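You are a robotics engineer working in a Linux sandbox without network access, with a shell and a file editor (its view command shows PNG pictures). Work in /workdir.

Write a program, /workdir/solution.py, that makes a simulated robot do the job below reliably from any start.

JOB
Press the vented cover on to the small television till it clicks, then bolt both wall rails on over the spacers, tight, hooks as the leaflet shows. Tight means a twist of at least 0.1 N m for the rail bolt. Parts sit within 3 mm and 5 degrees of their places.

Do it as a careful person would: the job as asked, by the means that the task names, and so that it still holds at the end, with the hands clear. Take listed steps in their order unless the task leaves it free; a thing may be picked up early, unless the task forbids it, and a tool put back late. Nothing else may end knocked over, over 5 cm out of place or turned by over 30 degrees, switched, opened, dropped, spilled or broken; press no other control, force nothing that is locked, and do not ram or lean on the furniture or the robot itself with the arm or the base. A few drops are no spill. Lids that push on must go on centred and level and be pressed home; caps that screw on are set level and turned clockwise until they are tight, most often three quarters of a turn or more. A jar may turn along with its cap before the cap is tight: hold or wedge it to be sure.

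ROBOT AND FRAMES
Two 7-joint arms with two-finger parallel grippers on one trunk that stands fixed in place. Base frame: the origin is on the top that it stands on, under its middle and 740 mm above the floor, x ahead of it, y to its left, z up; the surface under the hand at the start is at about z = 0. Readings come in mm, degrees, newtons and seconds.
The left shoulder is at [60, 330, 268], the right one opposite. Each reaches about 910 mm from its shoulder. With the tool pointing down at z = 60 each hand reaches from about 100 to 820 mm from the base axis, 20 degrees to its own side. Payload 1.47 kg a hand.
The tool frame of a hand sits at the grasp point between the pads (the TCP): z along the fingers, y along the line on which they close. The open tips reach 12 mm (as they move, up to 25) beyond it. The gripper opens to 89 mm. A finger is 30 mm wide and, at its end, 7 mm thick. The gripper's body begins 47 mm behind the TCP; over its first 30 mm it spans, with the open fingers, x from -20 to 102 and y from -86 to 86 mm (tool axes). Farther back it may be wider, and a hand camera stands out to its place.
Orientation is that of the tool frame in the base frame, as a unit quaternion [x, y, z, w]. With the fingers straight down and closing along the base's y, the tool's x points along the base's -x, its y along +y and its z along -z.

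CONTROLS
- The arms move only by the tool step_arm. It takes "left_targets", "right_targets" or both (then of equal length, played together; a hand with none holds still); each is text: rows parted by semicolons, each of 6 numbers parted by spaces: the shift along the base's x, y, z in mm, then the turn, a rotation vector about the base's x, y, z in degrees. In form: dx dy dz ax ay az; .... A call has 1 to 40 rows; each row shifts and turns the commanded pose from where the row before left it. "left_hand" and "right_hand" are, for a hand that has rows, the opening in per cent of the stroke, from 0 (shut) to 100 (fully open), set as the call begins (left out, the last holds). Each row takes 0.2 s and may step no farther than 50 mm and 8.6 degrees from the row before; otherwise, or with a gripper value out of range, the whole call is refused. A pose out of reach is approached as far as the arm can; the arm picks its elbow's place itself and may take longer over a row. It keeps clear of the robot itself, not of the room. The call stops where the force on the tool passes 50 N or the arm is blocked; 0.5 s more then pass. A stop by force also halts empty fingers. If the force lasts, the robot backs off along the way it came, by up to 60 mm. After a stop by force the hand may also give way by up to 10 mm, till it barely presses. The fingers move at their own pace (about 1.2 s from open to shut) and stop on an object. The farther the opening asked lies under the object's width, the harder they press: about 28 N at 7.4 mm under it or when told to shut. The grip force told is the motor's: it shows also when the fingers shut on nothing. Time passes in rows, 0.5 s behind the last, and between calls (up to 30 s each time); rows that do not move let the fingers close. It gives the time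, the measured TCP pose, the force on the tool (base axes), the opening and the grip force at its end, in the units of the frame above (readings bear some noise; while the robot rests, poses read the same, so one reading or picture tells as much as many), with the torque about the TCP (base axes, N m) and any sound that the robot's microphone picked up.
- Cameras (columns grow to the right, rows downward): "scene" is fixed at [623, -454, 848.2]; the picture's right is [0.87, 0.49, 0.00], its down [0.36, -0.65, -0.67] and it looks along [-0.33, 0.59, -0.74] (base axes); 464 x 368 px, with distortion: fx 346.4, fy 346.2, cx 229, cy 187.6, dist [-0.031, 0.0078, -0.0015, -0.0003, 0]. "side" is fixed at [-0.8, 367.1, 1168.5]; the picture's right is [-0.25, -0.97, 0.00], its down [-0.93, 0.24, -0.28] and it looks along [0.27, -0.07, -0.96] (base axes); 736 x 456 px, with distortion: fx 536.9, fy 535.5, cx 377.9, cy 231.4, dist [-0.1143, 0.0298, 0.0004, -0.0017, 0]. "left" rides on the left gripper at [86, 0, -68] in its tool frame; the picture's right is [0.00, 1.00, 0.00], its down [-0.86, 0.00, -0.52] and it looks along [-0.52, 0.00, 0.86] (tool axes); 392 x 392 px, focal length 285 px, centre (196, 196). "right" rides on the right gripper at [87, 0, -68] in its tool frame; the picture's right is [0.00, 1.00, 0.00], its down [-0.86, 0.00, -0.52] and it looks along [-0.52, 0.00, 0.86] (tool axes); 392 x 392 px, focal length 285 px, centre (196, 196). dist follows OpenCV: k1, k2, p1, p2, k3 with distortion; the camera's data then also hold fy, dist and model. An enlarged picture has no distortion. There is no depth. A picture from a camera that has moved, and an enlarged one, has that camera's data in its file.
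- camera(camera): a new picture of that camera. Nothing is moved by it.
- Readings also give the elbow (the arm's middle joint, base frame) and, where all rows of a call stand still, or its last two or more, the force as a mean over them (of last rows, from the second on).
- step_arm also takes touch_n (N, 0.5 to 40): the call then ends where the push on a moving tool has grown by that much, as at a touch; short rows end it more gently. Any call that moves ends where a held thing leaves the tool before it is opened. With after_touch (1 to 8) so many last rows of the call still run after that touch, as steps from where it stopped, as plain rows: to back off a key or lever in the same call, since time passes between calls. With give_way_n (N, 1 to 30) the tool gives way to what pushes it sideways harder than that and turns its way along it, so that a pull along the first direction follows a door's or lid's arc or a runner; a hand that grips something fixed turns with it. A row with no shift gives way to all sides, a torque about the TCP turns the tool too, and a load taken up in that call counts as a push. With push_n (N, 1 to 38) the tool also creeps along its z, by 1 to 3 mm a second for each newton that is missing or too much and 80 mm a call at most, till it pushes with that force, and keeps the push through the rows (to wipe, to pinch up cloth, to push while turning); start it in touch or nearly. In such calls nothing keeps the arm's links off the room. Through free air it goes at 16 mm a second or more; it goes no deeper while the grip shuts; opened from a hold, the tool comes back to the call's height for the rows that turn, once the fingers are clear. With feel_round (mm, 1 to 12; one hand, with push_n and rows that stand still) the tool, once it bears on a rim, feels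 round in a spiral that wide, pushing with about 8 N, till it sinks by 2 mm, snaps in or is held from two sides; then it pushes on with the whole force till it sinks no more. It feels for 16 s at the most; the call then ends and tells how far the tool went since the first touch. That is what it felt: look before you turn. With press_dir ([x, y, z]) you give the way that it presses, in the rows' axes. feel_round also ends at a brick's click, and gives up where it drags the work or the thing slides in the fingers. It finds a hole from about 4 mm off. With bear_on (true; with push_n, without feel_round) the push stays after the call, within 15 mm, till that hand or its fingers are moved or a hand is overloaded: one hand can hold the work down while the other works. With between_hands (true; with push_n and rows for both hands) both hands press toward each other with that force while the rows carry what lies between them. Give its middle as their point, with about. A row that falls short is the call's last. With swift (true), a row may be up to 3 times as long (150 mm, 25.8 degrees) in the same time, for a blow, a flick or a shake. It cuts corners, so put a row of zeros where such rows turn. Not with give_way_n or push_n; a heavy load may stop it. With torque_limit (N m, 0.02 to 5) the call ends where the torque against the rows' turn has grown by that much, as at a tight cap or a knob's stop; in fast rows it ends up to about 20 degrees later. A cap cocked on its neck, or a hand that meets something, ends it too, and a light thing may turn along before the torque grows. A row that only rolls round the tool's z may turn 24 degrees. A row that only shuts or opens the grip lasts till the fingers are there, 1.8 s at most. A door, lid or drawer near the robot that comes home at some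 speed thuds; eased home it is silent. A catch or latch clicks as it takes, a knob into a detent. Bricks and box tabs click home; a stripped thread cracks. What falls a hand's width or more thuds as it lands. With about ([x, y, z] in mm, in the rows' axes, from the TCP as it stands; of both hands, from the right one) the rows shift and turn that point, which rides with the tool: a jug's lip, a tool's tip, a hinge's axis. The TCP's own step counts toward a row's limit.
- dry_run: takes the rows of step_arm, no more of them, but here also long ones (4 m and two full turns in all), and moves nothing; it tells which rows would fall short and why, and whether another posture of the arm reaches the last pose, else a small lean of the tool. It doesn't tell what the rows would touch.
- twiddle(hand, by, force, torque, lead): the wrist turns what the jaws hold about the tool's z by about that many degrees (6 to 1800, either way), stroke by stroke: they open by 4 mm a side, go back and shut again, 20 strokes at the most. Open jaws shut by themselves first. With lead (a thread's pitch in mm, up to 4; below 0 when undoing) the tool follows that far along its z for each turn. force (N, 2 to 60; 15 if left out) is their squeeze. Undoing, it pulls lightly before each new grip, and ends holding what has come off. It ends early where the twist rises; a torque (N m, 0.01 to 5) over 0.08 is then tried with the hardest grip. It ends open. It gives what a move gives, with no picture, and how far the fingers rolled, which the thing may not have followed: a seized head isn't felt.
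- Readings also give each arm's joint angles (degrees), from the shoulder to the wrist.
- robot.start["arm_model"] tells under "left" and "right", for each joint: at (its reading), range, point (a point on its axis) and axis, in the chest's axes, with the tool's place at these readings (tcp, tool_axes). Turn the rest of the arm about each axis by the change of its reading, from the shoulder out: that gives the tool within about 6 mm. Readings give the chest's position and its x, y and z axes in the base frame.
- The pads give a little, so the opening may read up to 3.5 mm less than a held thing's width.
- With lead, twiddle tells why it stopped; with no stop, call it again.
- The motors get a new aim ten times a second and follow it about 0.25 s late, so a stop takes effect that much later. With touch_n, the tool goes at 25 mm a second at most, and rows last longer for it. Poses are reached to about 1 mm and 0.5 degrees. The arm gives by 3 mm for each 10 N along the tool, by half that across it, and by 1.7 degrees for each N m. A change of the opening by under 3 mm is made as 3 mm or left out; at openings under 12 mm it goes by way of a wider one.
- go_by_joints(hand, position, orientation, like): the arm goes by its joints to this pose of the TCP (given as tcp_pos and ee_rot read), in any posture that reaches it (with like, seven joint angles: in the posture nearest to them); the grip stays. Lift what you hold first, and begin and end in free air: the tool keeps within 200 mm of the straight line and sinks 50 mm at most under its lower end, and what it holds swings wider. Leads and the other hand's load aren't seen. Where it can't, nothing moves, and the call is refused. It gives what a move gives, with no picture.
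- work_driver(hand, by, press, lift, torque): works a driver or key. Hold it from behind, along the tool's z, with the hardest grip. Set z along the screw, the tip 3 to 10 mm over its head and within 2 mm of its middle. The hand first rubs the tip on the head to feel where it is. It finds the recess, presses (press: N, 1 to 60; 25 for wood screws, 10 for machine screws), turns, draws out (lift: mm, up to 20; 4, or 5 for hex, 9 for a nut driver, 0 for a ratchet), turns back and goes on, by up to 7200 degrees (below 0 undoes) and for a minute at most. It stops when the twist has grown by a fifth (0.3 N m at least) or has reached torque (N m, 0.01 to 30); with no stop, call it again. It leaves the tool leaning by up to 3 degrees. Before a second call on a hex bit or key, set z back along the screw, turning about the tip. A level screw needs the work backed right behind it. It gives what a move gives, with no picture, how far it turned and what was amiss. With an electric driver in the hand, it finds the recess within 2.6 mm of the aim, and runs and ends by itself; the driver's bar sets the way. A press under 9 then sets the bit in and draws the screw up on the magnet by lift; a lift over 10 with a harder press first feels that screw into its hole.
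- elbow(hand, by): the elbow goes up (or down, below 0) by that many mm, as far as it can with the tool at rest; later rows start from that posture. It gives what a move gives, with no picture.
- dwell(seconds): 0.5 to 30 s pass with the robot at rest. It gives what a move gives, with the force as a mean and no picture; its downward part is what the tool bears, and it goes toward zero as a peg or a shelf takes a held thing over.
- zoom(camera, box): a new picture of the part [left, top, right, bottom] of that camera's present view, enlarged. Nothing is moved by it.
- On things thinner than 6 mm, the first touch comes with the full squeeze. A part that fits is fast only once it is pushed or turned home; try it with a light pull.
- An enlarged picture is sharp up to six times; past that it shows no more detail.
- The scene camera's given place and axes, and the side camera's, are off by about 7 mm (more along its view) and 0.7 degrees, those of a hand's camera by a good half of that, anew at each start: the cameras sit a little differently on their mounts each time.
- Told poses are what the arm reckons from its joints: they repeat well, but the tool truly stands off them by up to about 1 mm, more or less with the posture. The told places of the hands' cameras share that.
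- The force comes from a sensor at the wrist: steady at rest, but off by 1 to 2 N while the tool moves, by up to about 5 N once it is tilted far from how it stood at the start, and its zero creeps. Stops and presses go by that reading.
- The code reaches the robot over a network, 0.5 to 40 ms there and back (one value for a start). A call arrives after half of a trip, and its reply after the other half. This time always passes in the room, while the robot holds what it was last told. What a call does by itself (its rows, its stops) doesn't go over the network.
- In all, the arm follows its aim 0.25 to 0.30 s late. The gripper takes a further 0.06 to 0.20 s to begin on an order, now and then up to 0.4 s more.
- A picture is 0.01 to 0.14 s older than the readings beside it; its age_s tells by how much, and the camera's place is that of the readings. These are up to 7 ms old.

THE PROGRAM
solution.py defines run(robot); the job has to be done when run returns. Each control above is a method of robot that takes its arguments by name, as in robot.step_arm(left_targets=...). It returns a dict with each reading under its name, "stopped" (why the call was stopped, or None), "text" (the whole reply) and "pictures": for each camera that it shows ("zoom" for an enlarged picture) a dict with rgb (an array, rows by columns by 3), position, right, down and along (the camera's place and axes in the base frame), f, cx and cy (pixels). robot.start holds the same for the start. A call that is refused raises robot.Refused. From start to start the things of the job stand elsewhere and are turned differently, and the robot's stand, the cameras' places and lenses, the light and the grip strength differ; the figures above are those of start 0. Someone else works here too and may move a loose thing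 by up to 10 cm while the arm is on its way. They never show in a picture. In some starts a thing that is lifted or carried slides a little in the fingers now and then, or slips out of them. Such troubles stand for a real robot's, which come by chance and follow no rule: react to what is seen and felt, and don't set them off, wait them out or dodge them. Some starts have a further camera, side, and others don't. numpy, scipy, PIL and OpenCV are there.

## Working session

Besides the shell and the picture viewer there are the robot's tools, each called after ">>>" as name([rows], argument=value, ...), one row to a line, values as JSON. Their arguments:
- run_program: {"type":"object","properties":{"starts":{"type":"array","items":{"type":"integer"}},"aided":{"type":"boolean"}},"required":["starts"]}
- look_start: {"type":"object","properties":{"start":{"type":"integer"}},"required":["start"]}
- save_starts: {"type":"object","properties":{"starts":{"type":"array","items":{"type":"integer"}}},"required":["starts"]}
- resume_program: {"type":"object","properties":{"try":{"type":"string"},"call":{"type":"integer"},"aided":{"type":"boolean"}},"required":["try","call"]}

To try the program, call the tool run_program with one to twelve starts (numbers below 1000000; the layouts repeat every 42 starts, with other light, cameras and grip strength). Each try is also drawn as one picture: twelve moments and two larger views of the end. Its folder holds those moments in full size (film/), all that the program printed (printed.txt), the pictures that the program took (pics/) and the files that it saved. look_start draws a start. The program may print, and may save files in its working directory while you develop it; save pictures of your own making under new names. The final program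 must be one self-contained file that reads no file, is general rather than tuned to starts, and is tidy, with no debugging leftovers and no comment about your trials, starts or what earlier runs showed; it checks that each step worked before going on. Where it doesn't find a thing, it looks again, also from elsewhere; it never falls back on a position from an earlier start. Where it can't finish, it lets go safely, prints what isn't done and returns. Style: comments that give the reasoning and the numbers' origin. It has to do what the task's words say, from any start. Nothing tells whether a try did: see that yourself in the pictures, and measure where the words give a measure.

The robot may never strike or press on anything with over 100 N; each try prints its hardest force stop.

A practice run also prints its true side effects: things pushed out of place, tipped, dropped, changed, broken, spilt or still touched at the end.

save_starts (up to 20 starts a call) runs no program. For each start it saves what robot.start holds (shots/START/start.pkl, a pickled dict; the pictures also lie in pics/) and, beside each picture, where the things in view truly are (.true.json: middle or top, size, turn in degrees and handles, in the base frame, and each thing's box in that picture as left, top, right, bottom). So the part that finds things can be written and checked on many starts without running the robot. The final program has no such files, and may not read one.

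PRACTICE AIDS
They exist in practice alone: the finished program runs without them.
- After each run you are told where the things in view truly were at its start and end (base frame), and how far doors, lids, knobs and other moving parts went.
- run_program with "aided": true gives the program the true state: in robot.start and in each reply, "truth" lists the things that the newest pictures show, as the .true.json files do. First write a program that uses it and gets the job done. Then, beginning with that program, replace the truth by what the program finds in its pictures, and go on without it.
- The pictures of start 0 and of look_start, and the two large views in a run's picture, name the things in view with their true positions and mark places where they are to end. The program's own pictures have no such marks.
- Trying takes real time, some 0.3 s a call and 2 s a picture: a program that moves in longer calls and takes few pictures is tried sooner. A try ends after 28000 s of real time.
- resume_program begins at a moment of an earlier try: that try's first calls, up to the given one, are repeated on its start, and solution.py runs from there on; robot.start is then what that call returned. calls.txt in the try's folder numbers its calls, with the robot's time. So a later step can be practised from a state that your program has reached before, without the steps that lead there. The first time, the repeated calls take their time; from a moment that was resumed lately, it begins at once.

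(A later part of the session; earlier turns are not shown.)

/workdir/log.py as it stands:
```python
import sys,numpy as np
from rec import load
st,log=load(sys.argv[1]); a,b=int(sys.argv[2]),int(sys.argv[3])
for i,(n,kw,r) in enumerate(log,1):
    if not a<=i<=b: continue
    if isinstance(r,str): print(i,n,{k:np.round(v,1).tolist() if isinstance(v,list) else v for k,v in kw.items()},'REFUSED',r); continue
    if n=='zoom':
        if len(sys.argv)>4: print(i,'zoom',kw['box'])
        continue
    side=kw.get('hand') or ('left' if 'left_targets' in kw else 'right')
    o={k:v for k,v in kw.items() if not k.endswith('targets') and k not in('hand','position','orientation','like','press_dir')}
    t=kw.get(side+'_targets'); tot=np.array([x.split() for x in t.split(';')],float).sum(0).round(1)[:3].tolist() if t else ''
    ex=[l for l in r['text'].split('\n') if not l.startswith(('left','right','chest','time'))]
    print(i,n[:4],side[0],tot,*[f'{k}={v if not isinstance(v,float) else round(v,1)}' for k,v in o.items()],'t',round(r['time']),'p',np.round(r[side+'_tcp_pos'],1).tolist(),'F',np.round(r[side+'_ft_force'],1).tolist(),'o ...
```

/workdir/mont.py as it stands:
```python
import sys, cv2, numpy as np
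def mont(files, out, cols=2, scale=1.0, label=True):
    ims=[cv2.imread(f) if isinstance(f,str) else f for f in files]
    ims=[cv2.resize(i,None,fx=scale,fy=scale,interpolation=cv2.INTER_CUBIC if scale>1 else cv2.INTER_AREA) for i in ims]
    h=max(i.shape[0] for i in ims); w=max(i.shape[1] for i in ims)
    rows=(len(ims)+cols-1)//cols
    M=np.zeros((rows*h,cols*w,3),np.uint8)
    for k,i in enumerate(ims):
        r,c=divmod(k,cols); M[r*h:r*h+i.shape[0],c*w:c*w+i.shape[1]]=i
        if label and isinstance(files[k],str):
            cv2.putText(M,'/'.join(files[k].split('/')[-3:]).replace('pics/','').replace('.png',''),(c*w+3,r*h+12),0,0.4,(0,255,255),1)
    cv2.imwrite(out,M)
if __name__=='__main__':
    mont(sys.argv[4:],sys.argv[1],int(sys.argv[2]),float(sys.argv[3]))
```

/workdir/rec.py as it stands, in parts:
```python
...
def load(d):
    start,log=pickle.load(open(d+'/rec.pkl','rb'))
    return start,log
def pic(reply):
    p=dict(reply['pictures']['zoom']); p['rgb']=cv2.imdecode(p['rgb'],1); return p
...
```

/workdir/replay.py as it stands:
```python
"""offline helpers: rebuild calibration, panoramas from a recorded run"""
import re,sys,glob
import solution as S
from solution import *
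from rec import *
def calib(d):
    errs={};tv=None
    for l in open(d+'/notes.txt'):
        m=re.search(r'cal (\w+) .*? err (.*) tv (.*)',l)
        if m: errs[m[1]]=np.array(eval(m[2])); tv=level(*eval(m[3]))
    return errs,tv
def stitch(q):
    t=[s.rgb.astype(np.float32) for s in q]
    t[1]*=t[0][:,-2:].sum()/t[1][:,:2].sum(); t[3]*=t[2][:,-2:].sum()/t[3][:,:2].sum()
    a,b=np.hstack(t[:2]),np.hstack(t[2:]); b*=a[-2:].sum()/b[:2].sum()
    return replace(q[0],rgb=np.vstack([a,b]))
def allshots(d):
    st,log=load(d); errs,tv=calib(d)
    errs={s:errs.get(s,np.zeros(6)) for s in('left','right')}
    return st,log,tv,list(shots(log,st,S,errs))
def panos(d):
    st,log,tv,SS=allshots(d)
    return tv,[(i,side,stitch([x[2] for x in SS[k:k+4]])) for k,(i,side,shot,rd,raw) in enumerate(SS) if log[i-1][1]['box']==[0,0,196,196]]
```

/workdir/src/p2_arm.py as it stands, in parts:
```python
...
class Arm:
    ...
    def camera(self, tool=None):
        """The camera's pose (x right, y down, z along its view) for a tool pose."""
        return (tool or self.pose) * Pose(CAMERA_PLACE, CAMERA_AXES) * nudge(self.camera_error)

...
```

>>> run_program(starts=[100,101,102,103,104,105,106,107], aided=true)

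```text
start 100: the program ran to its end; ended at 702 s after 450 calls; force stops 0; side effects: none; picture: runs/016_start100/film.png
truly, at the start (base frame, mm): rail spacer middle [524.0, 516.0, 7.0], turned 5.0 degrees; rail spacer middle [449.0, 439.0, 7.0], turned -165.0 degrees; rail spacer middle [491.0, 473.0, 7.0], turned 12.0 degrees; short wall rail middle [292.0, -157.0, 13.0], turned 89.0 degrees; short wall rail middle [330.0, -248.0, 13.0], turned 89.0 degrees; vented cover middle [217.0, 483.0, 19.0], turned 11.0 degrees; rail bolt middle [421.0, -197.0, 13.0], turned 48.0 degrees; rail bolt middle [263.0, -392.0, 13.0], turned -13.0 degrees; rail bolt middle [86.0, -181.0, 13.0], turned 15.0 degrees; rail bolt middle [203.0, -210.0, 13.0], turned 105.0 degrees; electric cross screwdriver middle [494.0, -210.0, 159.0], turned -77.0 degrees; way bar (green end pushed in: it drives in; red: o middle [489.0, -211.0, 108.0], slid to 5.0 (shut -5.0, open 5.0); leaflet middle [631.0, 110.0, 133.0], turned -90.0 degrees; electric cross screwdriver shaft middle [494.0, -210.0, 55.0], turned to 0.0 degrees (shut 0.0, open 360.0); tool block middle [495.0, -210.0, 35.0], turned -77.0 degrees; small television middle [357.0, 110.0, 33.0], turned -90.0 degrees
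truly, at the end (base frame, mm): rail spacer middle [397.0, 54.0, 62.0], turned -71.0 degrees; rail spacer middle [396.0, 155.0, 62.0], turned 151.0 degrees; rail spacer middle [296.0, 156.0, 62.0], turned -49.0 degrees; short wall rail middle [346.0, 55.0, 82.0], turned -91.0 degrees; short wall rail middle [344.0, 156.0, 82.0], turned -90.0 degrees; vented cover middle [347.0, 105.0, 56.0], turned -90.0 degrees; rail bolt middle [396.0, 55.0, 67.0], turned 129.0 degrees; rail bolt middle [296.0, 55.0, 62.0], turned -78.0 degrees; rail bolt middle [397.0, 155.0, 67.0], turned -34.0 degrees; rail bolt middle [297.0, 155.0, 67.0], turned 94.0 degrees
truly, parts that move: way bar (green end pushed in: it drives in; red: o slides from -5 (shut) to 5 (open) mm: 5 at the start, 5 to 5 on the way, 5 at the end; electric cross screwdriver shaft turns from 0 (shut) to 360 (open) degrees: 0 at the start, -12204 to 0 on the way, -12204 at the end
calls 407 cpu 29

start 101: the program ran to its end; ended at 198 s after 194 calls; force stops 0; side effects: wt spacer3 is still touched; picture: runs/016_start101/film.png
truly, at the start (base frame, mm): rail spacer middle [333.0, 323.0, 7.0], turned 65.0 degrees; rail spacer middle [420.0, 531.0, 7.0], turned -70.0 degrees; rail spacer middle [471.0, 397.0, 7.0], turned 126.0 degrees; rail spacer middle [245.0, 328.0, 7.0], turned 41.0 degrees; short wall rail middle [279.0, -228.0, 13.0], turned -87.0 degrees; short wall rail middle [287.0, -300.0, 13.0], turned 94.0 degrees; vented cover middle [171.0, 480.0, 19.0], turned 175.0 degrees; rail bolt middle [537.0, -345.0, 13.0], turned 171.0 degrees; rail bolt middle [405.0, -433.0, 13.0], turned -37.0 degrees; rail bolt middle [191.0, -424.0, 13.0], turned -173.0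 degrees; electric cross screwdriver middle [551.0, -241.0, 159.0], turned -65.0 degrees; way bar (green end pushed in: it drives in; red: o middle [547.0, -243.0, 108.0], slid to 5.0 (shut -5.0, open 5.0); electric cross screwdriver shaft middle [552.0, -241.0, 55.0], turned to 0.0 degrees (shut 0.0, open 360.0); tool block middle [552.0, -241.0, 35.0], turned -65.0 degrees; leaflet middle [629.0, 61.0, 133.0], turned -90.0 degrees; small television middle [357.0, 60.0, 33.0], turned -90.0 degrees
truly, at the end (base frame, mm): rail spacer middle [300.0, 110.0, 62.0], turned 35.0 degrees; rail spacer middle [301.0, 10.0, 62.0], turned -161.0 degrees; rail spacer middle [400.0, 11.0, 62.0], turned 66.0 degrees; rail spacer middle [399.0, 110.0, 96.0], turned -4.0 degrees; short wall rail middle [279.0, -228.0, 13.0], turned -87.0 degrees; short wall rail middle [287.0, -300.0, 13.0], turned 94.0 degrees; vented cover middle [350.0, 60.0, 56.0], turned -90.0 degrees; rail bolt middle [537.0, -345.0, 13.0], turned 171.0 degrees; rail bolt middle [405.0, -433.0, 13.0], turned -37.0 degrees; rail bolt middle [191.0, -424.0, 13.0], turned -173.0 degrees; small television middle [357.0, 60.0, 33.0], turned -90.0 degrees; leaflet middle [629.0, 61.0, 133.0], turned -90.0 degrees; way bar (green end pushed in: it drives in; red: o middle [547.0, -243.0, 108.0], slid to 5.0 (shut -5.0, open 5.0); electric cross screwdriver middle [551.0, -241.0, 159.0], turned -65.0 degrees; cross screwdriver middle [592.0, 423.0, 15.0], turned -60.0 degrees; tool block middle [552.0, -241.0, 35.0], turned -65.0 degrees
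truly, parts that move: way bar (green end pushed in: it drives in; red: o slides from -5 (shut) to 5 (open) mm: 5 at the start, 5 to 5 on the way, 5 at the end; electric cross screwdriver shaft turns from 0 (shut) to 360 (open) degrees: 0 at the start, 0 to 0 on the way, 0 at the end
178 TROUBLE step_arm was refused: targets must be text of numbers, spaces and semicolons
Not done: step_arm was refused: targets must be text of numbers, spaces and semicolons
calls 178 cpu 18

start 102: the program ran to its end; ended at 585 s after 452 calls; force stops 0; side effects: none; picture: runs/016_start102/film.png
truly, at the start (base frame, mm): rail spacer middle [480.0, 278.0, 7.0], turned -81.0 degrees; rail spacer middle [153.0, -14.0, 7.0], turned 104.0 degrees; rail spacer middle [483.0, 343.0, 7.0], turned 88.0 degrees; rail spacer middle [469.0, 232.0, 7.0], turned -82.0 degrees; short wall rail middle [118.0, -546.0, 13.0], turned 56.0 degrees; short wall rail middle [154.0, -161.0, 13.0], turned -161.0 degrees; vented cover middle [269.0, 366.0, 19.0], turned 105.0 degrees; rail bolt middle [431.0, -384.0, 13.0], turned -116.0 degrees; rail bolt middle [413.0, -450.0, 13.0], turned 142.0 degrees; rail bolt middle [337.0, -400.0, 13.0], turned 44.0 degrees; rail bolt middle [538.0, -532.0, 13.0], turned 34.0 degrees; small television middle [357.0, -90.0, 33.0], turned -90.0 degrees; electric cross screwdriver middle [550.0, -442.0, 159.0], turned -94.0 degrees; leaflet middle [631.0, -90.0, 133.0], turned -90.0 degrees; way bar (green end pushed in: it drives in; red: o middle [546.0, -442.0, 108.0], slid to 5.0 (shut -5.0, open 5.0); cross screwdriver middle [551.0, 241.0, 15.0], turned -76.0 degrees
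truly, at the end (base frame, mm): rail spacer middle [392.0, -144.0, 62.0], turned -125.0 degrees; rail spacer middle [390.0, -43.0, 62.0], turned 121.0 degrees; rail spacer middle [292.0, -146.0, 62.0], turned 15.0 degrees; rail spacer middle [290.0, -46.0, 62.0], turned -111.0 degrees; short wall rail middle [340.0, -44.0, 82.0], turned -89.0 degrees; short wall rail middle [343.0, -144.0, 82.0], turned -89.0 degrees; vented cover middle [341.0, -94.0, 56.0], turned -89.0 degrees; coin middle [170.0, 692.0, 209.0], turned -90.0 degrees; coin middle [120.0, 702.0, 209.0], turned -90.0 degrees
truly, parts that move: way bar (green end pushed in: it drives in; red: o slides from -5 (shut) to 5 (open) mm: 5 at the start, 5 to 5 on the way, 5 at the end; electric cross screwdriver shaft turns from 0 (shut) to 360 (open) degrees: 0 at the start, -8876.1 to 0 on the way, -8876.1 at the end
calls 409 cpu 34

start 103: the program ran to its end; ended at 216 s after 198 calls; force stops 0; side effects: wt spacer2 is still touched; picture: runs/016_start103/film.png
truly, at the start (base frame, mm): rail spacer middle [413.0, 524.0, 7.0], turned -50.0 degrees; rail spacer middle [405.0, 562.0, 7.0], turned -135.0 degrees; rail spacer middle [303.0, 396.0, 7.0], turned 17.0 degrees; rail spacer middle [360.0, 426.0, 7.0], turned -91.0 degrees; short wall rail middle [254.0, -181.0, 13.0], turned -88.0 degrees; short wall rail middle [380.0, -244.0, 13.0], turned 92.0 degrees; vented cover middle [242.0, 527.0, 19.0], turned 80.0 degrees; rail bolt middle [278.0, -356.0, 13.0], turned 24.0 degrees; rail bolt middle [436.0, -333.0, 13.0], turned 150.0 degrees; rail bolt middle [120.0, -185.0, 13.0], turned -47.0 degrees; rail bolt middle [415.0, -373.0, 13.0], turned 180.0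 degrees; electric cross screwdriver middle [553.0, -252.0, 159.0], turned -101.0 degrees; way bar (green end pushed in: it drives in; red: o middle [549.0, -251.0, 108.0], slid to 5.0 (shut -5.0, open 5.0); leaflet middle [631.0, 110.0, 133.0], turned -90.0 degrees; small television middle [357.0, 110.0, 33.0], turned -90.0 degrees; electric cross screwdriver shaft middle [554.0, -252.0, 55.0], turned to 0.0 degrees (shut 0.0, open 360.0)
truly, at the end (base frame, mm): rail spacer middle [400.0, 60.0, 62.0], turned -111.0 degrees; rail spacer middle [300.0, 60.0, 62.0], turned 151.0 degrees; rail spacer middle [303.0, 396.0, 97.0], turned 17.0 degrees; rail spacer middle [300.0, 160.0, 62.0], turned -135.0 degrees; short wall rail middle [254.0, -181.0, 13.0], turned -88.0 degrees; short wall rail middle [380.0, -244.0, 13.0], turned 92.0 degrees; vented cover middle [350.0, 110.0, 56.0], turned -90.0 degrees; rail bolt middle [278.0, -356.0, 13.0], turned 24.0 degrees; rail bolt middle [436.0, -333.0, 13.0], turned 150.0 degrees; rail bolt middle [120.0, -185.0, 13.0], turned -47.0 degrees; rail bolt middle [415.0, -373.0, 13.0], turned 180.0 degrees; cross screwdriver middle [518.0, 498.0, 15.0], turned -78.0 degrees; small television middle [357.0, 110.0, 33.0], turned -90.0 degrees; leaflet middle [631.0, 110.0, 133.0], turned -90.0 degrees
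truly, parts that move: way bar (green end pushed in: it drives in; red: o slides from -5 (shut) to 5 (open) mm: 5 at the start, 5 to 5 on the way, 5 at the end; electric cross screwdriver shaft turns from 0 (shut) to 360 (open) degrees: 0 at the start, 0 to 0 on the way, 0 at the end
183 TROUBLE the spacer cannot be brought to its place
Not done: the spacer cannot be brought to its place
calls 183 cpu 24

start 104: the program ran to its end; ended at 143 s after 126 calls; force stops 0; side effects: wt spacer3 is still touched; picture: runs/016_start104/film.png
truly, at the start (base frame, mm): rail spacer middle [422.0, 323.0, 7.0], turned 77.0 degrees; rail spacer middle [461.0, 321.0, 7.0], turned -116.0 degrees; rail spacer middle [362.0, 410.0, 7.0], turned -100.0 degrees; rail spacer middle [493.0, 454.0, 7.0], turned 75.0 degrees; short wall rail middle [349.0, -290.0, 13.0], turned -91.0 degrees; short wall rail middle [325.0, -355.0, 13.0], turned 82.0 degrees; vented cover middle [216.0, 385.0, 19.0], turned -91.0 degrees; rail bolt middle [108.0, -494.0, 13.0], turned -71.0 degrees; rail bolt middle [178.0, -469.0, 13.0], turned -62.0 degrees; rail bolt middle [202.0, -435.0, 13.0], turned -67.0 degrees; rail bolt middle [344.0, -478.0, 13.0], turned 73.0 degrees; small television middle [357.0, 10.0, 33.0], turned -90.0 degrees; leaflet middle [631.0, 10.0, 133.0], turned -90.0 degrees
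truly, at the end (base frame, mm): rail spacer middle [422.0, 323.0, 7.0], turned 77.0 degrees; rail spacer middle [461.0, 321.0, 7.0], turned -116.0 degrees; rail spacer middle [362.0, 410.0, 7.0], turned -100.0 degrees; rail spacer middle [493.0, 454.0, 98.0], turned 75.0 degrees; short wall rail middle [349.0, -290.0, 13.0], turned -91.0 degrees; short wall rail middle [325.0, -355.0, 13.0], turned 82.0 degrees; vented cover middle [350.0, 10.0, 56.0], turned -90.0 degrees; rail bolt middle [108.0, -494.0, 13.0], turned -71.0 degrees; rail bolt middle [178.0, -469.0, 13.0], turned -62.0 degrees; rail bolt middle [202.0, -435.0, 13.0], turned -67.0 degrees; rail bolt middle [344.0, -478.0, 13.0], turned 73.0 degrees; cross screwdriver middle [586.0, 392.0, 15.0], turned -66.0 degrees
truly, parts that move: way bar (green end pushed in: it drives in; red: o slides from -5 (shut) to 5 (open) mm: 5 at the start, 5 to 5 on the way, 5 at the end
120 TROUBLE the spacer cannot be brought to its place
Not done: the spacer cannot be brought to its place
calls 120 cpu 21

start 105: the program ran to its end; ended at 123 s after 100 calls; force stops 0; side effects: wt cover is still touched; picture: runs/016_start105/film.png
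truly, at the start (base frame, mm): rail spacer middle [367.0, 647.0, 7.0], turned -112.0 degrees; rail spacer middle [356.0, 568.0, 7.0], turned 131.0 degrees; rail spacer middle [350.0, 700.0, 7.0], turned 131.0 degrees; rail spacer middle [251.0, 490.0, 7.0], turned -179.0 degrees; short wall rail middle [148.0, -167.0, 13.0], turned 163.0 degrees; short wall rail middle [432.0, -137.0, 13.0], turned 7.0 degrees; vented cover middle [181.0, 627.0, 19.0], turned 23.0 degrees; rail bolt middle [485.0, -150.0, 13.0], turned 75.0 degrees; rail bolt middle [283.0, -97.0, 13.0], turned 76.0 degrees; rail bolt middle [223.0, -283.0, 13.0], turned 141.0 degrees; rail bolt middle [398.0, -305.0, 13.0], turned -139.0 degrees; electric cross screwdriver middle [607.0, -89.0, 159.0], turned -57.0 degrees; way bar (green end pushed in: it drives in; red: o middle [603.0, -92.0, 108.0], slid to 5.0 (shut -5.0, open 5.0); small television middle [357.0, 210.0, 33.0], turned -90.0 degrees; cross screwdriver middle [453.0, 577.0, 15.0], turned -93.0 degrees; electric cross screwdriver shaft middle [608.0, -89.0, 55.0], turned to 0.0 degrees (shut 0.0, open 360.0)
truly, at the end (base frame, mm): rail spacer middle [367.0, 647.0, 7.0], turned -112.0 degrees; rail spacer middle [356.0, 568.0, 7.0], turned 131.0 degrees; rail spacer middle [350.0, 700.0, 7.0], turned 131.0 degrees; rail spacer middle [251.0, 490.0, 7.0], turned -179.0 degrees; short wall rail middle [148.0, -167.0, 13.0], turned 163.0 degrees; short wall rail middle [432.0, -137.0, 13.0], turned 7.0 degrees; vented cover middle [182.0, 627.0, 19.0], turned 23.0 degrees; rail bolt middle [485.0, -150.0, 13.0], turned 75.0 degrees; rail bolt middle [283.0, -97.0, 13.0], turned 76.0 degrees; rail bolt middle [223.0, -283.0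, 13.0], turned 141.0 degrees; rail bolt middle [398.0, -305.0, 13.0], turned -139.0 degrees; cross screwdriver middle [453.0, 577.0, 15.0], turned -93.0 degrees; coin middle [170.0, 992.0, 209.0], turned -90.0 degrees; coin middle [120.0, 1002.0, 209.0], turned -90.0 degrees
truly, parts that move: way bar (green end pushed in: it drives in; red: o slides from -5 (shut) to 5 (open) mm: 5 at the start, 5 to 5 on the way, 5 at the end; electric cross screwdriver shaft turns from 0 (shut) to 360 (open) degrees: 0 at the start, 0 to 0 on the way, 0 at the end
solution.py:89: RuntimeWarning: invalid value encountered in arccos
  return float(np.degrees(np.arccos(min(1.0, self.R[2, 2]))))
Traceback (most recent call last):
  File "solution.py", line 1476, in run
    _run(rec)
    ~~~~^^^^^
  File "solution.py", line 1451, in run
    Job(robot).run()
    ~~~~~~~~~~~~~~^^
  File "solution.py", line 1413, in run
    getattr(self, "fit_" + kind)(self.fetch(kind, [seat]), seat)
                                 ~~~~~~~~~~^^^^^^^^^^^^^^
  File "solution.py", line 1264, in fetch
    self.take(plans[0])
    ~~~~~~~~~^^^^^^^^^^
  File "solution.py", line 1239, in take
    note("grip", thing.kind, arm.side, arm.opening, (tool.p - arm.pose.p).round(1), round(180 - tool.tilt))
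                                                                                    ~~~~~^^^^^^^^^^^^^^^^^
ValueError: cannot convert float NaN to integer

calls 100 cpu 25

start 106: the program ran to its end; ended at 264 s after 255 calls; force stops 0; side effects: none; picture: runs/016_start106/film.png
truly, at the start (base frame, mm): rail spacer middle [381.0, 578.0, 7.0], turned 61.0 degrees; rail spacer middle [449.0, 606.0, 7.0], turned 134.0 degrees; rail spacer middle [138.0, 476.0, 7.0], turned 152.0 degrees; rail spacer middle [476.0, 484.0, 7.0], turned 13.0 degrees; short wall rail middle [311.0, -70.0, 13.0], turned -87.0 degrees; short wall rail middle [332.0, -141.0, 13.0], turned 86.0 degrees; vented cover middle [235.0, 673.0, 19.0], turned 132.0 degrees; rail bolt middle [100.0, -37.0, 13.0], turned -105.0 degrees; rail bolt middle [234.0, -270.0, 13.0], turned 78.0 degrees; electric cross screwdriver middle [558.0, -136.0, 159.0], turned -72.0 degrees; way bar (green end pushed in: it drives in; red: o middle [554.0, -137.0, 108.0], slid to 5.0 (shut -5.0, open 5.0); small television middle [357.0, 210.0, 33.0], turned -90.0 degrees; cross screwdriver middle [554.0, 601.0, 15.0], turned -88.0 degrees; electric cross screwdriver shaft middle [559.0, -135.0, 55.0], turned to 0.0 degrees (shut 0.0, open 360.0); leaflet middle [631.0, 210.0, 133.0], turned -90.0 degrees; tool block middle [559.0, -135.0, 35.0], turned -72.0 degrees
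truly, at the end (base frame, mm): rail spacer middle [400.0, 160.0, 62.0], turned 7.0 degrees; rail spacer middle [300.0, 159.0, 62.0], turned 74.0 degrees; rail spacer middle [399.0, 259.0, 62.0], turned 92.0 degrees; short wall rail middle [350.0, 260.0, 82.0], turned -90.0 degrees; short wall rail middle [332.0, -141.0, 13.0], turned 86.0 degrees; vented cover middle [349.0, 209.0, 56.0], turned -90.0 degrees; rail bolt middle [100.0, -37.0, 13.0], turned -105.0 degrees; rail bolt middle [234.0, -270.0, 13.0], turned 78.0 degrees; electric cross screwdriver middle [558.0, -136.0, 159.0], turned -72.0 degrees; electric cross screwdriver shaft middle [559.0, -135.0, 55.0], turned to 0.0 degrees (shut 0.0, open 360.0); tool block middle [559.0, -135.0, 35.0], turned -72.0 degrees; small television middle [357.0, 209.0, 33.0], turned -90.0 degrees
truly, parts that move: way bar (green end pushed in: it drives in; red: o slides from -5 (shut) to 5 (open) mm: 5 at the start, 5 to 5 on the way, 5 at the end; electric cross screwdriver shaft turns from 0 (shut) to 360 (open) degrees: 0 at the start, 0 to 0 on the way, 0 at the end
234 TROUBLE the rail is not where it was
Traceback (most recent call last):
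  File "solution.py", line 1413, in run
    getattr(self, "fit_" + kind)(self.fetch(kind, [seat]), seat)
                                 ~~~~~~~~~~^^^^^^^^^^^^^^
  File "solution.py", line 1264, in fetch
    self.take(plans[0])
    ~~~~~~~~~^^^^^^^^^^
  File "solution.py", line 1227, in take
    raise Trouble(f"the {thing.kind} is not where it was")
<run_path>.Trouble: the rail is not where it was

During handling of the above exception, another exception occurred:

Traceback (most recent call last):
  File "solution.py", line 1476, in run
    _run(rec)
    ~~~~^^^^^
  File "solution.py", line 1451, in run
    Job(robot).run()
    ~~~~~~~~~~~~~~^^
  File "solution.py", line 1419, in run
    peek(None)
    ~~~~^^^^^^
  File "solution.py", line 1491, in peek
    note('truth', [(t['name'][-8:], t['centre'], t['yaw'], t.get('tilt')) for t in T]); return
                                                 ~^^^^^^^
KeyError: 'yaw'

calls 234 cpu 26

start 107: the program ran to its end; ended at 382 s after 363 calls; force stops 0; side effects: none; picture: runs/016_start107/film.png
truly, at the start (base frame, mm): rail spacer middle [365.0, 583.0, 7.0], turned -2.0 degrees; rail spacer middle [355.0, 499.0, 7.0], turned -40.0 degrees; rail spacer middle [304.0, 490.0, 7.0], turned 1.0 degrees; rail spacer middle [134.0, 268.0, 7.0], turned -28.0 degrees; short wall rail middle [421.0, -252.0, 13.0], turned -3.0 degrees; short wall rail middle [265.0, -293.0, 13.0], turned 73.0 degrees; vented cover middle [106.0, 578.0, 19.0], turned 105.0 degrees; rail bolt middle [173.0, -73.0, 13.0], turned -107.0 degrees; rail bolt middle [58.0, -49.0, 13.0], turned 14.0 degrees; rail bolt middle [122.0, -146.0, 13.0], turned 55.0 degrees; rail bolt middle [440.0, -118.0, 13.0],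 turned 6.0 degrees; electric cross screwdriver middle [531.0, -126.0, 159.0], turned -121.0 degrees; way bar (green end pushed in: it drives in; red: o middle [527.0, -123.0, 108.0], slid to 5.0 (shut -5.0, open 5.0); electric cross screwdriver shaft middle [531.0, -126.0, 55.0], turned to 0.0 degrees (shut 0.0, open 360.0); tool block middle [532.0, -126.0, 35.0], turned -121.0 degrees; leaflet middle [631.0, 210.0, 133.0], turned -90.0 degrees
truly, at the end (base frame, mm): rail spacer middle [301.0, 159.0, 62.0], turned -76.0 degrees; rail spacer middle [400.0, 159.0, 62.0], turned -104.0 degrees; rail spacer middle [300.0, 259.0, 62.0], turned -60.0 degrees; rail spacer middle [170.0, 315.0, 7.0], turned -27.0 degrees; short wall rail middle [352.0, 259.0, 79.0], turned -90.0 degrees; short wall rail middle [351.0, 159.0, 82.0], turned -91.0 degrees; vented cover middle [350.0, 209.0, 56.0], turned -90.0 degrees; rail bolt middle [300.0, 259.0, 67.0], turned 8.0 degrees; rail bolt middle [58.0, -49.0, 13.0], turned 14.0 degrees; rail bolt middle [300.0, 159.0, 67.0], turned 8.0 degrees; small television middle [358.0, 209.0, 33.0], turned -90.0 degrees; way bar (green end pushed in: it drives in; red: o middle [527.0, -123.0, 108.0], slid to 5.0 (shut -5.0, open 5.0)
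truly, parts that move: way bar (green end pushed in: it drives in; red: o slides from -5 (shut) to 5 (open) mm: 5 at the start, 5 to 5 on the way, 5 at the end; electric cross screwdriver shaft turns from 0 (shut) to 360 (open) degrees: 0 at the start, 0 to 0 on the way, 0 at the end
173 TROUBLE the spacer has been moved
175 TROUBLE the spacer is not where it was
187 TROUBLE the spacer is not between the fingers
329 TROUBLE the bolt is not between the fingers
Traceback (most recent call last):
  File "solution.py", line 1413, in run
    getattr(self, "fit_" + kind)(self.fetch(kind, [seat]), seat)
                                 ~~~~~~~~~~^^^^^^^^^^^^^^
  File "solution.py", line 1264, in fetch
    self.take(plans[0])
    ~~~~~~~~~^^^^^^^^^^
  File "solution.py", line 1243, in take
    raise Trouble(f"the {thing.kind} is not between the fingers")
<run_path>.Trouble: the bolt is not between the fingers

During handling of the above exception, another exception occurred:

Traceback (most recent call last):
  File "solution.py", line 1476, in run
    _run(rec)
    ~~~~^^^^^
  File "solution.py", line 1451, in run
    Job(robot).run()
    ~~~~~~~~~~~~~~^^
  File "solution.py", line 1419, in run
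    peek(None)
    ~~~~^^^^^^
  File "solution.py", line 1491, in peek
    note('truth', [(t['name'][-8:], t['centre'], t['yaw'], t.get('tilt')) for t in T]); return
                                                 ~^^^^^^^
KeyError: 'yaw'

calls 329 cpu 34
```

```bash
cd /workdir; for s in 100 101 102 103 104 106 107; do echo == $s; grep -E "peek" runs/016_start$s/notes.txt | awk '{gsub(/[\[\]]/," "); if ($5*$5+$6*$6+$7*$7>4 || $9>1 || /unseen/) print}' | cut -c1-90; grep -E "drive|home" runs/016_start$s/notes.txt | grep -v -E "peek|measure|survey"| cut -c1-120; done; python3 log.py runs/016_start100 340 407 | grep -A2 -B1 work
```

```text
== 100
241 peek bolt off(tool)   0.8  0.2 -0.1  tilt 2 0.1 yaw 
243 peek bolt off(tool)   0.7 -0.1  0.5  tilt 2 0.1 yaw 
250 peek bolt off(tool)   0.9 -0.3 -0.5  tilt 2 0.1 yaw 
344 grip driver right 42.0 [-0.   0.6  0.5] 0
355 drive 0.0 -8.3 ['heard: click', 'turned: 0.0', 'stopped: the twist has grown']
367 drive 0.0 -6.8 ['turned: 0.0', 'stopped: the bit has found no recess']
378 drive 0.0 -7.0 ['turned: 0.0', 'stopped: the bit has found no recess']
392 drive 0.0 -6.9 ['turned: 0.0', 'stopped: the bit has found no recess']
403 home 0.0031114248522214893
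== 101
== 102
226 peek rail off(tool)  -0.3 -0.8  1.4  tilt 2 0.1 yaw 0
399 peek driver off(tool)   1.4 -1.3 -0.9  tilt 0 0.4 yaw 0
347 grip driver right 42.0 [-0.  -0.1 -0.1] 0
356 drive 0.0 -8.3 ['head pan, tilt: [-10.3, 60.8]', 'heard: click', 'turned: 0.0', 'stopped: the twist has grown']
370 drive 0.0 -8.3 ['head pan, tilt: [-10.3, 60.8]', 'heard: click', 'turned: 0.0', 'stopped: the twist has grown']
382 drive 0.0 -8.3 ['head pan, tilt: [-10.3, 60.8]', 'heard: click', 'turned: 0.0', 'stopped: the twist has grown']
394 drive 0.0 -6.6 ['head pan, tilt: [-10.3, 60.8]', 'turned: 0.0', 'stopped: the bit has found no recess']
405 home -0.09794852264883502
== 103
== 104
90 peek cover off(tool)   1.1 -0.3 -0.2  tilt 4 0.1 yaw -1
92 peek cover off(tool)   1.6 -0.5 -0.4  tilt 4 0.2 yaw -1
97 peek cover off(tool)   1.5  0.  -0.4  tilt 4 0.2 yaw -1
== 106
88 peek cover off(tool)  0.3 0.4 5.5  tilt 1 0.0 yaw 0
93 peek cover off(tool)  0.5 0.9 5.5  tilt 1 0.0 yaw 0
== 107
75 peek cover off(tool)   1.9 -0.8  0.2  tilt 0 0.3 yaw 1
353 step r [0.4, 0.1, 0.0] t 412 p [300.2, 59.7, 265.2] F [0.1, 0.9, -3.3] o 42.0
355 work r  by=3600 press=12 lift=4 t 438 p [301.0, 58.0, 251.9] F [0.1, 1.5, -5.6] o 42.0 heard: click turned: 0.0 stopped: the twist has grown
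356 step r [-0.4, 1.8, 33.3] t 439 p [300.8, 60.4, 286.6] F [-0.1, 1.2, -3.5] o 42.0
357 step r [-0.2, -0.5, -1.1] t 440 p [301.1, 60.4, 285.3] F [-0.1, 1.0, -3.6] o 42.0
--
365 step r [-1.1, 0.4, -0.2] t 447 p [400.5, 59.5, 265.5] F [0.0, 1.0, -3.4] o 42.0
367 work r  by=3600 press=12 lift=4 t 519 p [401.5, 63.1, 253.4] F [-0.2, 1.1, -3.2] o 42.0 turned: 0.0 stopped: the bit has found no recess
368 step r [-0.9, -3.4, 31.8] t 520 p [399.8, 60.4, 285.6] F [-0.1, 0.9, -3.1] o 42.0
369 step r [0.6, -0.5, -0.3] t 520 p [400.7, 59.6, 285.0] F [0.0, 0.8, -3.1] o 42.0
--
376 step r [-0.1, -0.3, 0.2] t 526 p [300.6, 160.0, 266.2] F [-0.1, 0.8, -3.1] o 42.0
378 work r  by=3600 press=12 lift=4 t 599 p [303.6, 163.9, 253.2] F [-0.1, 0.9, -2.8] o 42.0 turned: 0.0 stopped: the bit has found no recess
379 step r [-3.0, -4.1, 32.0] t 600 p [299.9, 160.1, 285.6] F [0.0, 1.0, -2.9] o 42.0
380 step r [0.6, -0.3, -0.3] t 601 p [300.9, 160.7, 284.4] F [0.1, 1.1, -2.8] o 42.0
--
390 step r [-0.2, -0.2, 0.0] t 608 p [400.1, 159.4, 265.3] F [0.2, 0.9, -3.1] o 42.0
392 work r  by=3600 press=12 lift=4 t 681 p [402.4, 163.7, 253.3] F [0.0, 0.9, -3.2] o 42.0 turned: 0.0 stopped: the bit has found no recess
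393 step r [-1.8, -4.0, 31.9] t 682 p [400.5, 159.8, 285.2] F [-0.2, 0.6, -3.0] o 42.0
395 go_b r  t 684 p [368.8, 68.2, 295.1] F [0.2, 0.9, -2.9] o 42.0
```

```bash
cd /workdir; python3 log.py runs/016_start102 378 388 z| cut -c1-150; python3 - <<'E'
from rec import *
from mont import mont
ims=[]
for d,rng in(('runs/016_start100',range(349,364)),('runs/016_start102',range(376,392))):
    st,log=load(d); k=0
    for i in rng:
        n,kw,r=log[i-1]
        if n=='zoom' and k<6:
            im=pic(r)['rgb'][...,::-1].copy(); cv2.putText(im,f"{i}",(3,14),0,0.5,(0,255,255),1); ims.append(im); k+=1
mont(ims,'v/a.png',6,0.6)
E
```

```text
378 step r [-0.5, -0.3, -0.4] t 460 p [299.6, -39.7, 265.1] F [-0.2, 0.3, -3.1] o 42.0 head pan, tilt: [-10.3, 60.8]
379 step r [0.4, -0.3, 0.6] t 460 p [300.8, -39.8, 266.3] F [-0.1, 0.4, -3.0] o 42.0 head pan, tilt: [-10.3, 60.8]
380 step r [-0.5, -0.2, -0.4] t 462 p [299.6, -40.7, 266.0] F [-0.2, 0.6, -3.3] o 42.0 head pan, tilt: [-10.3, 60.8]
381 zoom [166, 95, 232, 161]
382 work r  by=3600 press=12 lift=4 t 486 p [299.0, -41.0, 252.5] F [0.0, 0.7, -5.8] o 42.0 head pan, tilt: [-10.3, 60.8] heard: click turned: 0.0 sto
383 step r [1.1, 0.9, 33.3] t 487 p [300.2, -39.6, 287.3] F [-0.2, 0.1, -3.2] o 42.0 head pan, tilt: [-10.3, 60.8]
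384 step r [-0.1, -0.4, -1.2] t 488 p [300.1, -39.6, 285.5] F [-0.4, 0.2, -3.4] o 42.0 head pan, tilt: [-10.3, 60.8]
385 step r [0.0, -0.4, 0.2] t 489 p [299.8, -40.7, 285.2] F [-0.3, 0.3, -3.4] o 42.0 head pan, tilt: [-10.3, 60.8]
386 step r [0.3, 0.5, 0.5] t 490 p [301.0, -39.8, 286.4] F [-0.4, 0.1, -3.5] o 42.0 head pan, tilt: [-10.3, 60.8]
387 zoom [164, 89, 230, 155]
388 go_b r  t 492 p [400.0, -39.9, 286.4] F [-0.3, 0.3, -3.2] o 42.0 head pan, tilt: [-10.3, 60.8]
```

View /workdir/v/a.png

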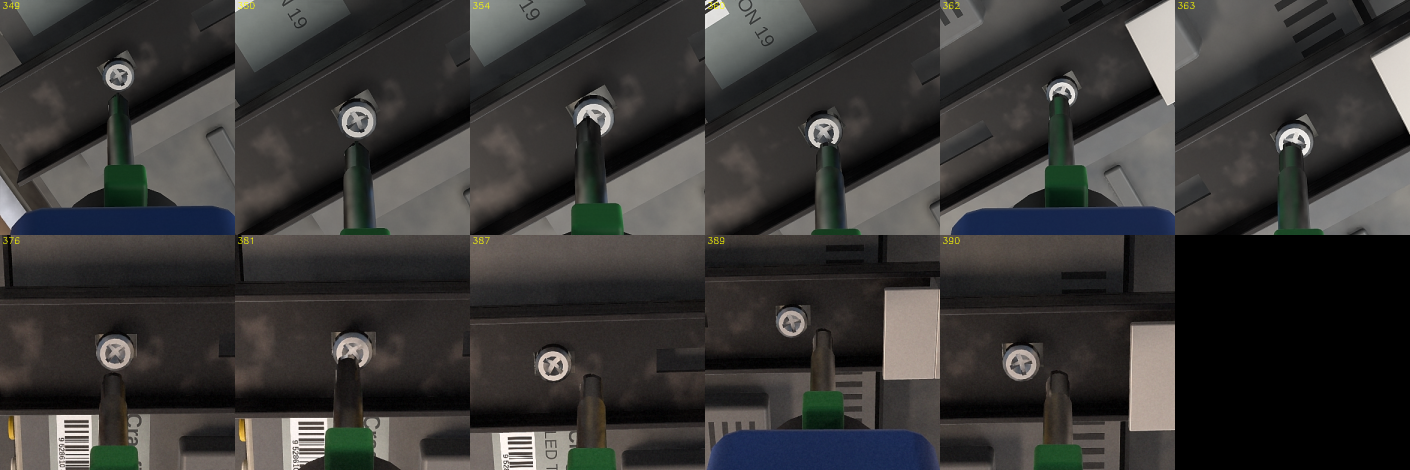

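```bash
cd /workdir; grep -n work_driver runs/016_start102/calls.txt; cat > solution.py <<'E'
import numpy as np
def run(robot):
    def show(tag,r):
        T=robot.camera(camera='right')['truth']; T=T['things'] if isinstance(T,dict) else T
        print(tag,r['right_tcp_pos'],r['right_ft_force'],r['right_wrist_torque'],[t['centre'] for t in T if t['name'] in('vented cover','electric cross screwdriver')],r['stopped'])
    show('start',robot.dwell(seconds=0.5))
    show('drive',robot.work_driver(hand='right',by=3600,press=12,lift=4))
    for k in range(5):
        show(k,robot.step_arm(right_targets='0 0 0.7 0 0 0;0 0 0.7 0 0 0;0 0 0 0 0 0;0 0 0 0 0 0'))
    show('up',robot.step_arm(right_targets='0 0 20 0 0 0;0 0 0 0 0 0;0 0 0 0 0 0'))
E
```

```text
395:395 418.2 s work_driver
410:410 454.1 s work_driver
423:423 485.6 s work_driver
436:436 566.7 s work_driver
```

>>> resume_program(try="016_start102", call=422, aided=true)

```text
start 102: the program ran to its end; ended at 496 s after 16 calls; force stops 0; side effects: wt drill power is still touched; picture: runs/017_start102/film.png
truly, at the start (base frame, mm): rail spacer middle [480.0, 278.0, 7.0], turned -81.0 degrees; rail spacer middle [153.0, -14.0, 7.0], turned 104.0 degrees; rail spacer middle [483.0, 343.0, 7.0], turned 88.0 degrees; rail spacer middle [469.0, 232.0, 7.0], turned -82.0 degrees; short wall rail middle [118.0, -546.0, 13.0], turned 56.0 degrees; short wall rail middle [154.0, -161.0, 13.0], turned -161.0 degrees; vented cover middle [269.0, 366.0, 19.0], turned 105.0 degrees; rail bolt middle [431.0, -384.0, 13.0], turned -116.0 degrees; rail bolt middle [413.0, -450.0, 13.0], turned 142.0 degrees; rail bolt middle [337.0, -400.0, 13.0], turned 44.0 degrees; rail bolt middle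 [538.0, -532.0, 13.0], turned 34.0 degrees; small television middle [357.0, -90.0, 33.0], turned -90.0 degrees; electric cross screwdriver middle [550.0, -442.0, 159.0], turned -94.0 degrees; leaflet middle [631.0, -90.0, 133.0], turned -90.0 degrees; way bar (green end pushed in: it drives in; red: o middle [546.0, -442.0, 108.0], slid to 5.0 (shut -5.0, open 5.0); cross screwdriver middle [551.0, 241.0, 15.0], turned -76.0 degrees
truly, at the end (base frame, mm): rail spacer middle [400.0, -141.0, 62.0], turned -126.0 degrees; rail spacer middle [401.0, -40.0, 62.0], turned 120.0 degrees; rail spacer middle [301.0, -141.0, 62.0], turned 14.0 degrees; rail spacer middle [300.0, -41.0, 62.0], turned -112.0 degrees; short wall rail middle [351.0, -40.0, 82.0], turned -90.0 degrees; short wall rail middle [352.0, -140.0, 82.0], turned -90.0 degrees; vented cover middle [350.0, -90.0, 56.0], turned -90.0 degrees; rail bolt middle [300.0, -40.0, 62.0], turned -126.0 degrees; rail bolt middle [400.0, -140.0, 62.0], turned 115.0 degrees; rail bolt middle [400.0, -40.0, 67.0], turned 16.0 degrees; electric cross screwdriver middle [299.0, -40.0, 253.0], turned 1.0 degrees; way bar (green end pushed in: it drives in; red: o middle [300.0, -45.0, 202.0], slid to 5.0 (shut -5.0, open 5.0); electric cross screwdriver shaft middle [300.0, -40.0, 149.0], turned to -5713.5 degrees (shut 0.0, open 360.0); small television middle [357.0, -90.0, 33.0], turned -90.0 degrees; coin middle [170.0, 692.0, 209.0], turned -90.0 degrees; leaflet middle [631.0, -90.0, 133.0], turned -90.0 degrees
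truly, parts that move: way bar (green end pushed in: it drives in; red: o slides from -5 (shut) to 5 (open) mm: 5 at the start, 5 to 5 on the way, 5 at the end; electric cross screwdriver shaft turns from 0 (shut) to 360 (open) degrees: 0 at the start, -5713.5 to 0 on the way, -5713.5 at the end
start [299.8, -40.6, 266.2] [-0.2, 0.5, -3.2] [-0.08, -0.04, 0.01] [[350.0, -90.0, 56.0], [299.0, -40.0, 239.0]] None
drive [299.6, -41.6, 252.3] [0.3, 0.6, -5.6] [0.0, -0.03, 0.05] [[350.0, -90.0, 56.0], [300.0, -40.0, 225.0]] the twist has grown
0 [299.6, -41.5, 255.0] [-0.1, 0.3, -3.6] [-0.05, -0.03, 0.01] [[350.0, -90.0, 56.0], [300.0, -40.0, 227.0]] None
1 [299.7, -41.8, 256.7] [-0.1, 0.3, -3.5] [-0.04, -0.02, 0.01] [[350.0, -90.0, 56.0], [300.0, -41.0, 229.0]] None
2 [299.8, -41.8, 257.2] [-0.1, 0.2, -3.3] [-0.03, -0.02, 0.0] [[350.0, -90.0, 56.0], [300.0, -41.0, 230.0]] None
3 [299.8, -42.0, 259.1] [-0.2, 0.2, -3.2] [-0.02, -0.03, 0.0] [[350.0, -90.0, 56.0], [300.0, -41.0, 232.0]] None
4 [299.7, -41.9, 260.2] [0.0, 0.5, -3.4] [-0.06, -0.01, 0.0] [[350.0, -90.0, 56.0], [300.0, -41.0, 232.0]] None
up [299.5, -41.5, 280.5] [0.0, 0.5, -3.6] [-0.07, -0.01, 0.01] [[350.0, -90.0, 56.0], [299.0, -40.0, 253.0]] None
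```

```bash
cd /workdir
grep -vE "peek|bore|press" runs/016_start107/notes.txt | sed -n '22,48p' | cut -c1-130; grep -E "^32" runs/016_start107/notes.txt | cut -c1-130; python3 log.py runs/016_start107 168 188 | cut -c1-130; python3 rec.py runs/016_start107 6 0.6 "[*range(169,190),*range(320,330)]"
```

```text
162 spacer touch 5.2
163 spacer felt -0.1
170 measure spacer 1.0 [-0.  -0.4  0. ]
172 measure spacer 0.0 [0. 0. 0.]
173 TROUBLE the spacer has been moved
173 truth [('l spacer', [300.0, 160.0, 62.0], -76.0, 0), ('l spacer', [400.0, 159.0, 62.0], -100.0, 0), ('l spacer', [300.0, 259.0
175 TROUBLE the spacer is not where it was
175 truth [('l spacer', [300.0, 160.0, 62.0], -76.0, 0), ('l spacer', [400.0, 159.0, 62.0], -100.0, 0), ('l spacer', [300.0, 259.0
179 measure spacer 1.0 [ 0.2 -0.   0. ]
181 measure spacer 0.99 [ 0.3 -0.1  0. ]
185 grip spacer left 0.0 [ -5.    4.9 -13. ] 30
187 TROUBLE the spacer is not between the fingers
187 truth [('l spacer', [300.0, 160.0, 62.0], -76.0, 0), ('l spacer', [400.0, 159.0, 62.0], -100.0, 0), ('l spacer', [300.0, 259.0
191 measure rail 0.97 [-0.1 -0.3  0. ]
193 measure rail 0.99 [ 0.1 -0.1  0. ]
199 grip rail left 34.0 [ 0.6 -0.2  0.4] 0
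209 rail touch -0.5
220 measure rail 1.01 [2.2 1.9 0. ]
222 measure rail 1.01 [-0.3 -0.   0. ]
225 grip rail right 34.0 [-0.   0.4 -0.5] 10
235 rail touch -0.4
243 measure bolt 0.74 [ 0.4 -0.1  0. ]
245 measure bolt 0.71 [0.2 0.2 0. ]
248 grip bolt right 10.9 [-0.2  0.  -0.3] 0
259 bolt touch 11.3
260 bolt down 1.4
266 measure bolt 0.94 [-0.2  0.1  0. ]
321 measure bolt 0.58 [0.2 0.3 0. ]
327 grip bolt left 0.0 [ -4.1   1.6 -10.8] 20
329 TROUBLE the bolt is not between the fingers
168 go_b l  t 202 p [145.1, 219.5, 113.1] F [0.0, -0.1, 0.1] o 26.4
171 step l [-5.9, 30.7, -52.0] left_hand=31.5 t 204 p [139.1, 250.4, 61.6] F [-0.1, 0.1, 0.2] o 26.4
173 step l [7.8, -29.0, 52.0] t 205 p [146.9, 221.4, 113.2] F [0.1, 0.2, 0.1] o 26.4
174 go_b l  t 206 p [146.8, 221.6, 113.0] F [0.0, 0.1, 0.3] o 26.4
176 go_b l  t 210 p [183.8, 240.6, 130.0] F [-0.5, 0.0, 0.0] o 26.4
177 go_b l  t 212 p [203.2, 281.3, 113.5] F [-0.2, 0.1, 0.4] o 26.4
180 step l [-20.7, 21.0, -52.0] left_hand=31.5 t 214 p [182.8, 301.9, 61.9] F [-0.2, -0.1, 0.4] o 26.4
182 step l [0.3, -0.1, 0.0] t 215 p [183.4, 301.8, 61.6] F [-0.3, 0.3, 0.2] o 26.4
183 step l [-0.3, 0.1, -0.4] t 216 p [183.4, 301.9, 61.6] F [-0.4, 0.3, 0.0] o 26.4
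184 step l [-10.6, 10.6, -26.0] touch_n=7 t 217 p [177.4, 307.6, 48.1] F [-0.1, 0.0, 0.3] o 26.4
185 step l [0.0, 0.0, 0.0] left_hand=0.0 t 218 p [177.4, 307.6, 48.1] F [-0.2, -0.1, 0.0] o 0.0
186 step l [0.0, 0.0, 0.0] left_hand=31.5 t 220 p [177.4, 307.6, 48.0] F [-0.4, 0.1, 0.2] o 28.1
187 step l [26.8, -26.9, 65.0] t 221 p [204.3, 280.4, 112.8] F [-0.2, -0.1, 0.2] o 28.1
188 go_b l  t 223 p [371.0, -10.1, 223.6] F [-0.2, -0.2, 0.3] o 28.1
8
```

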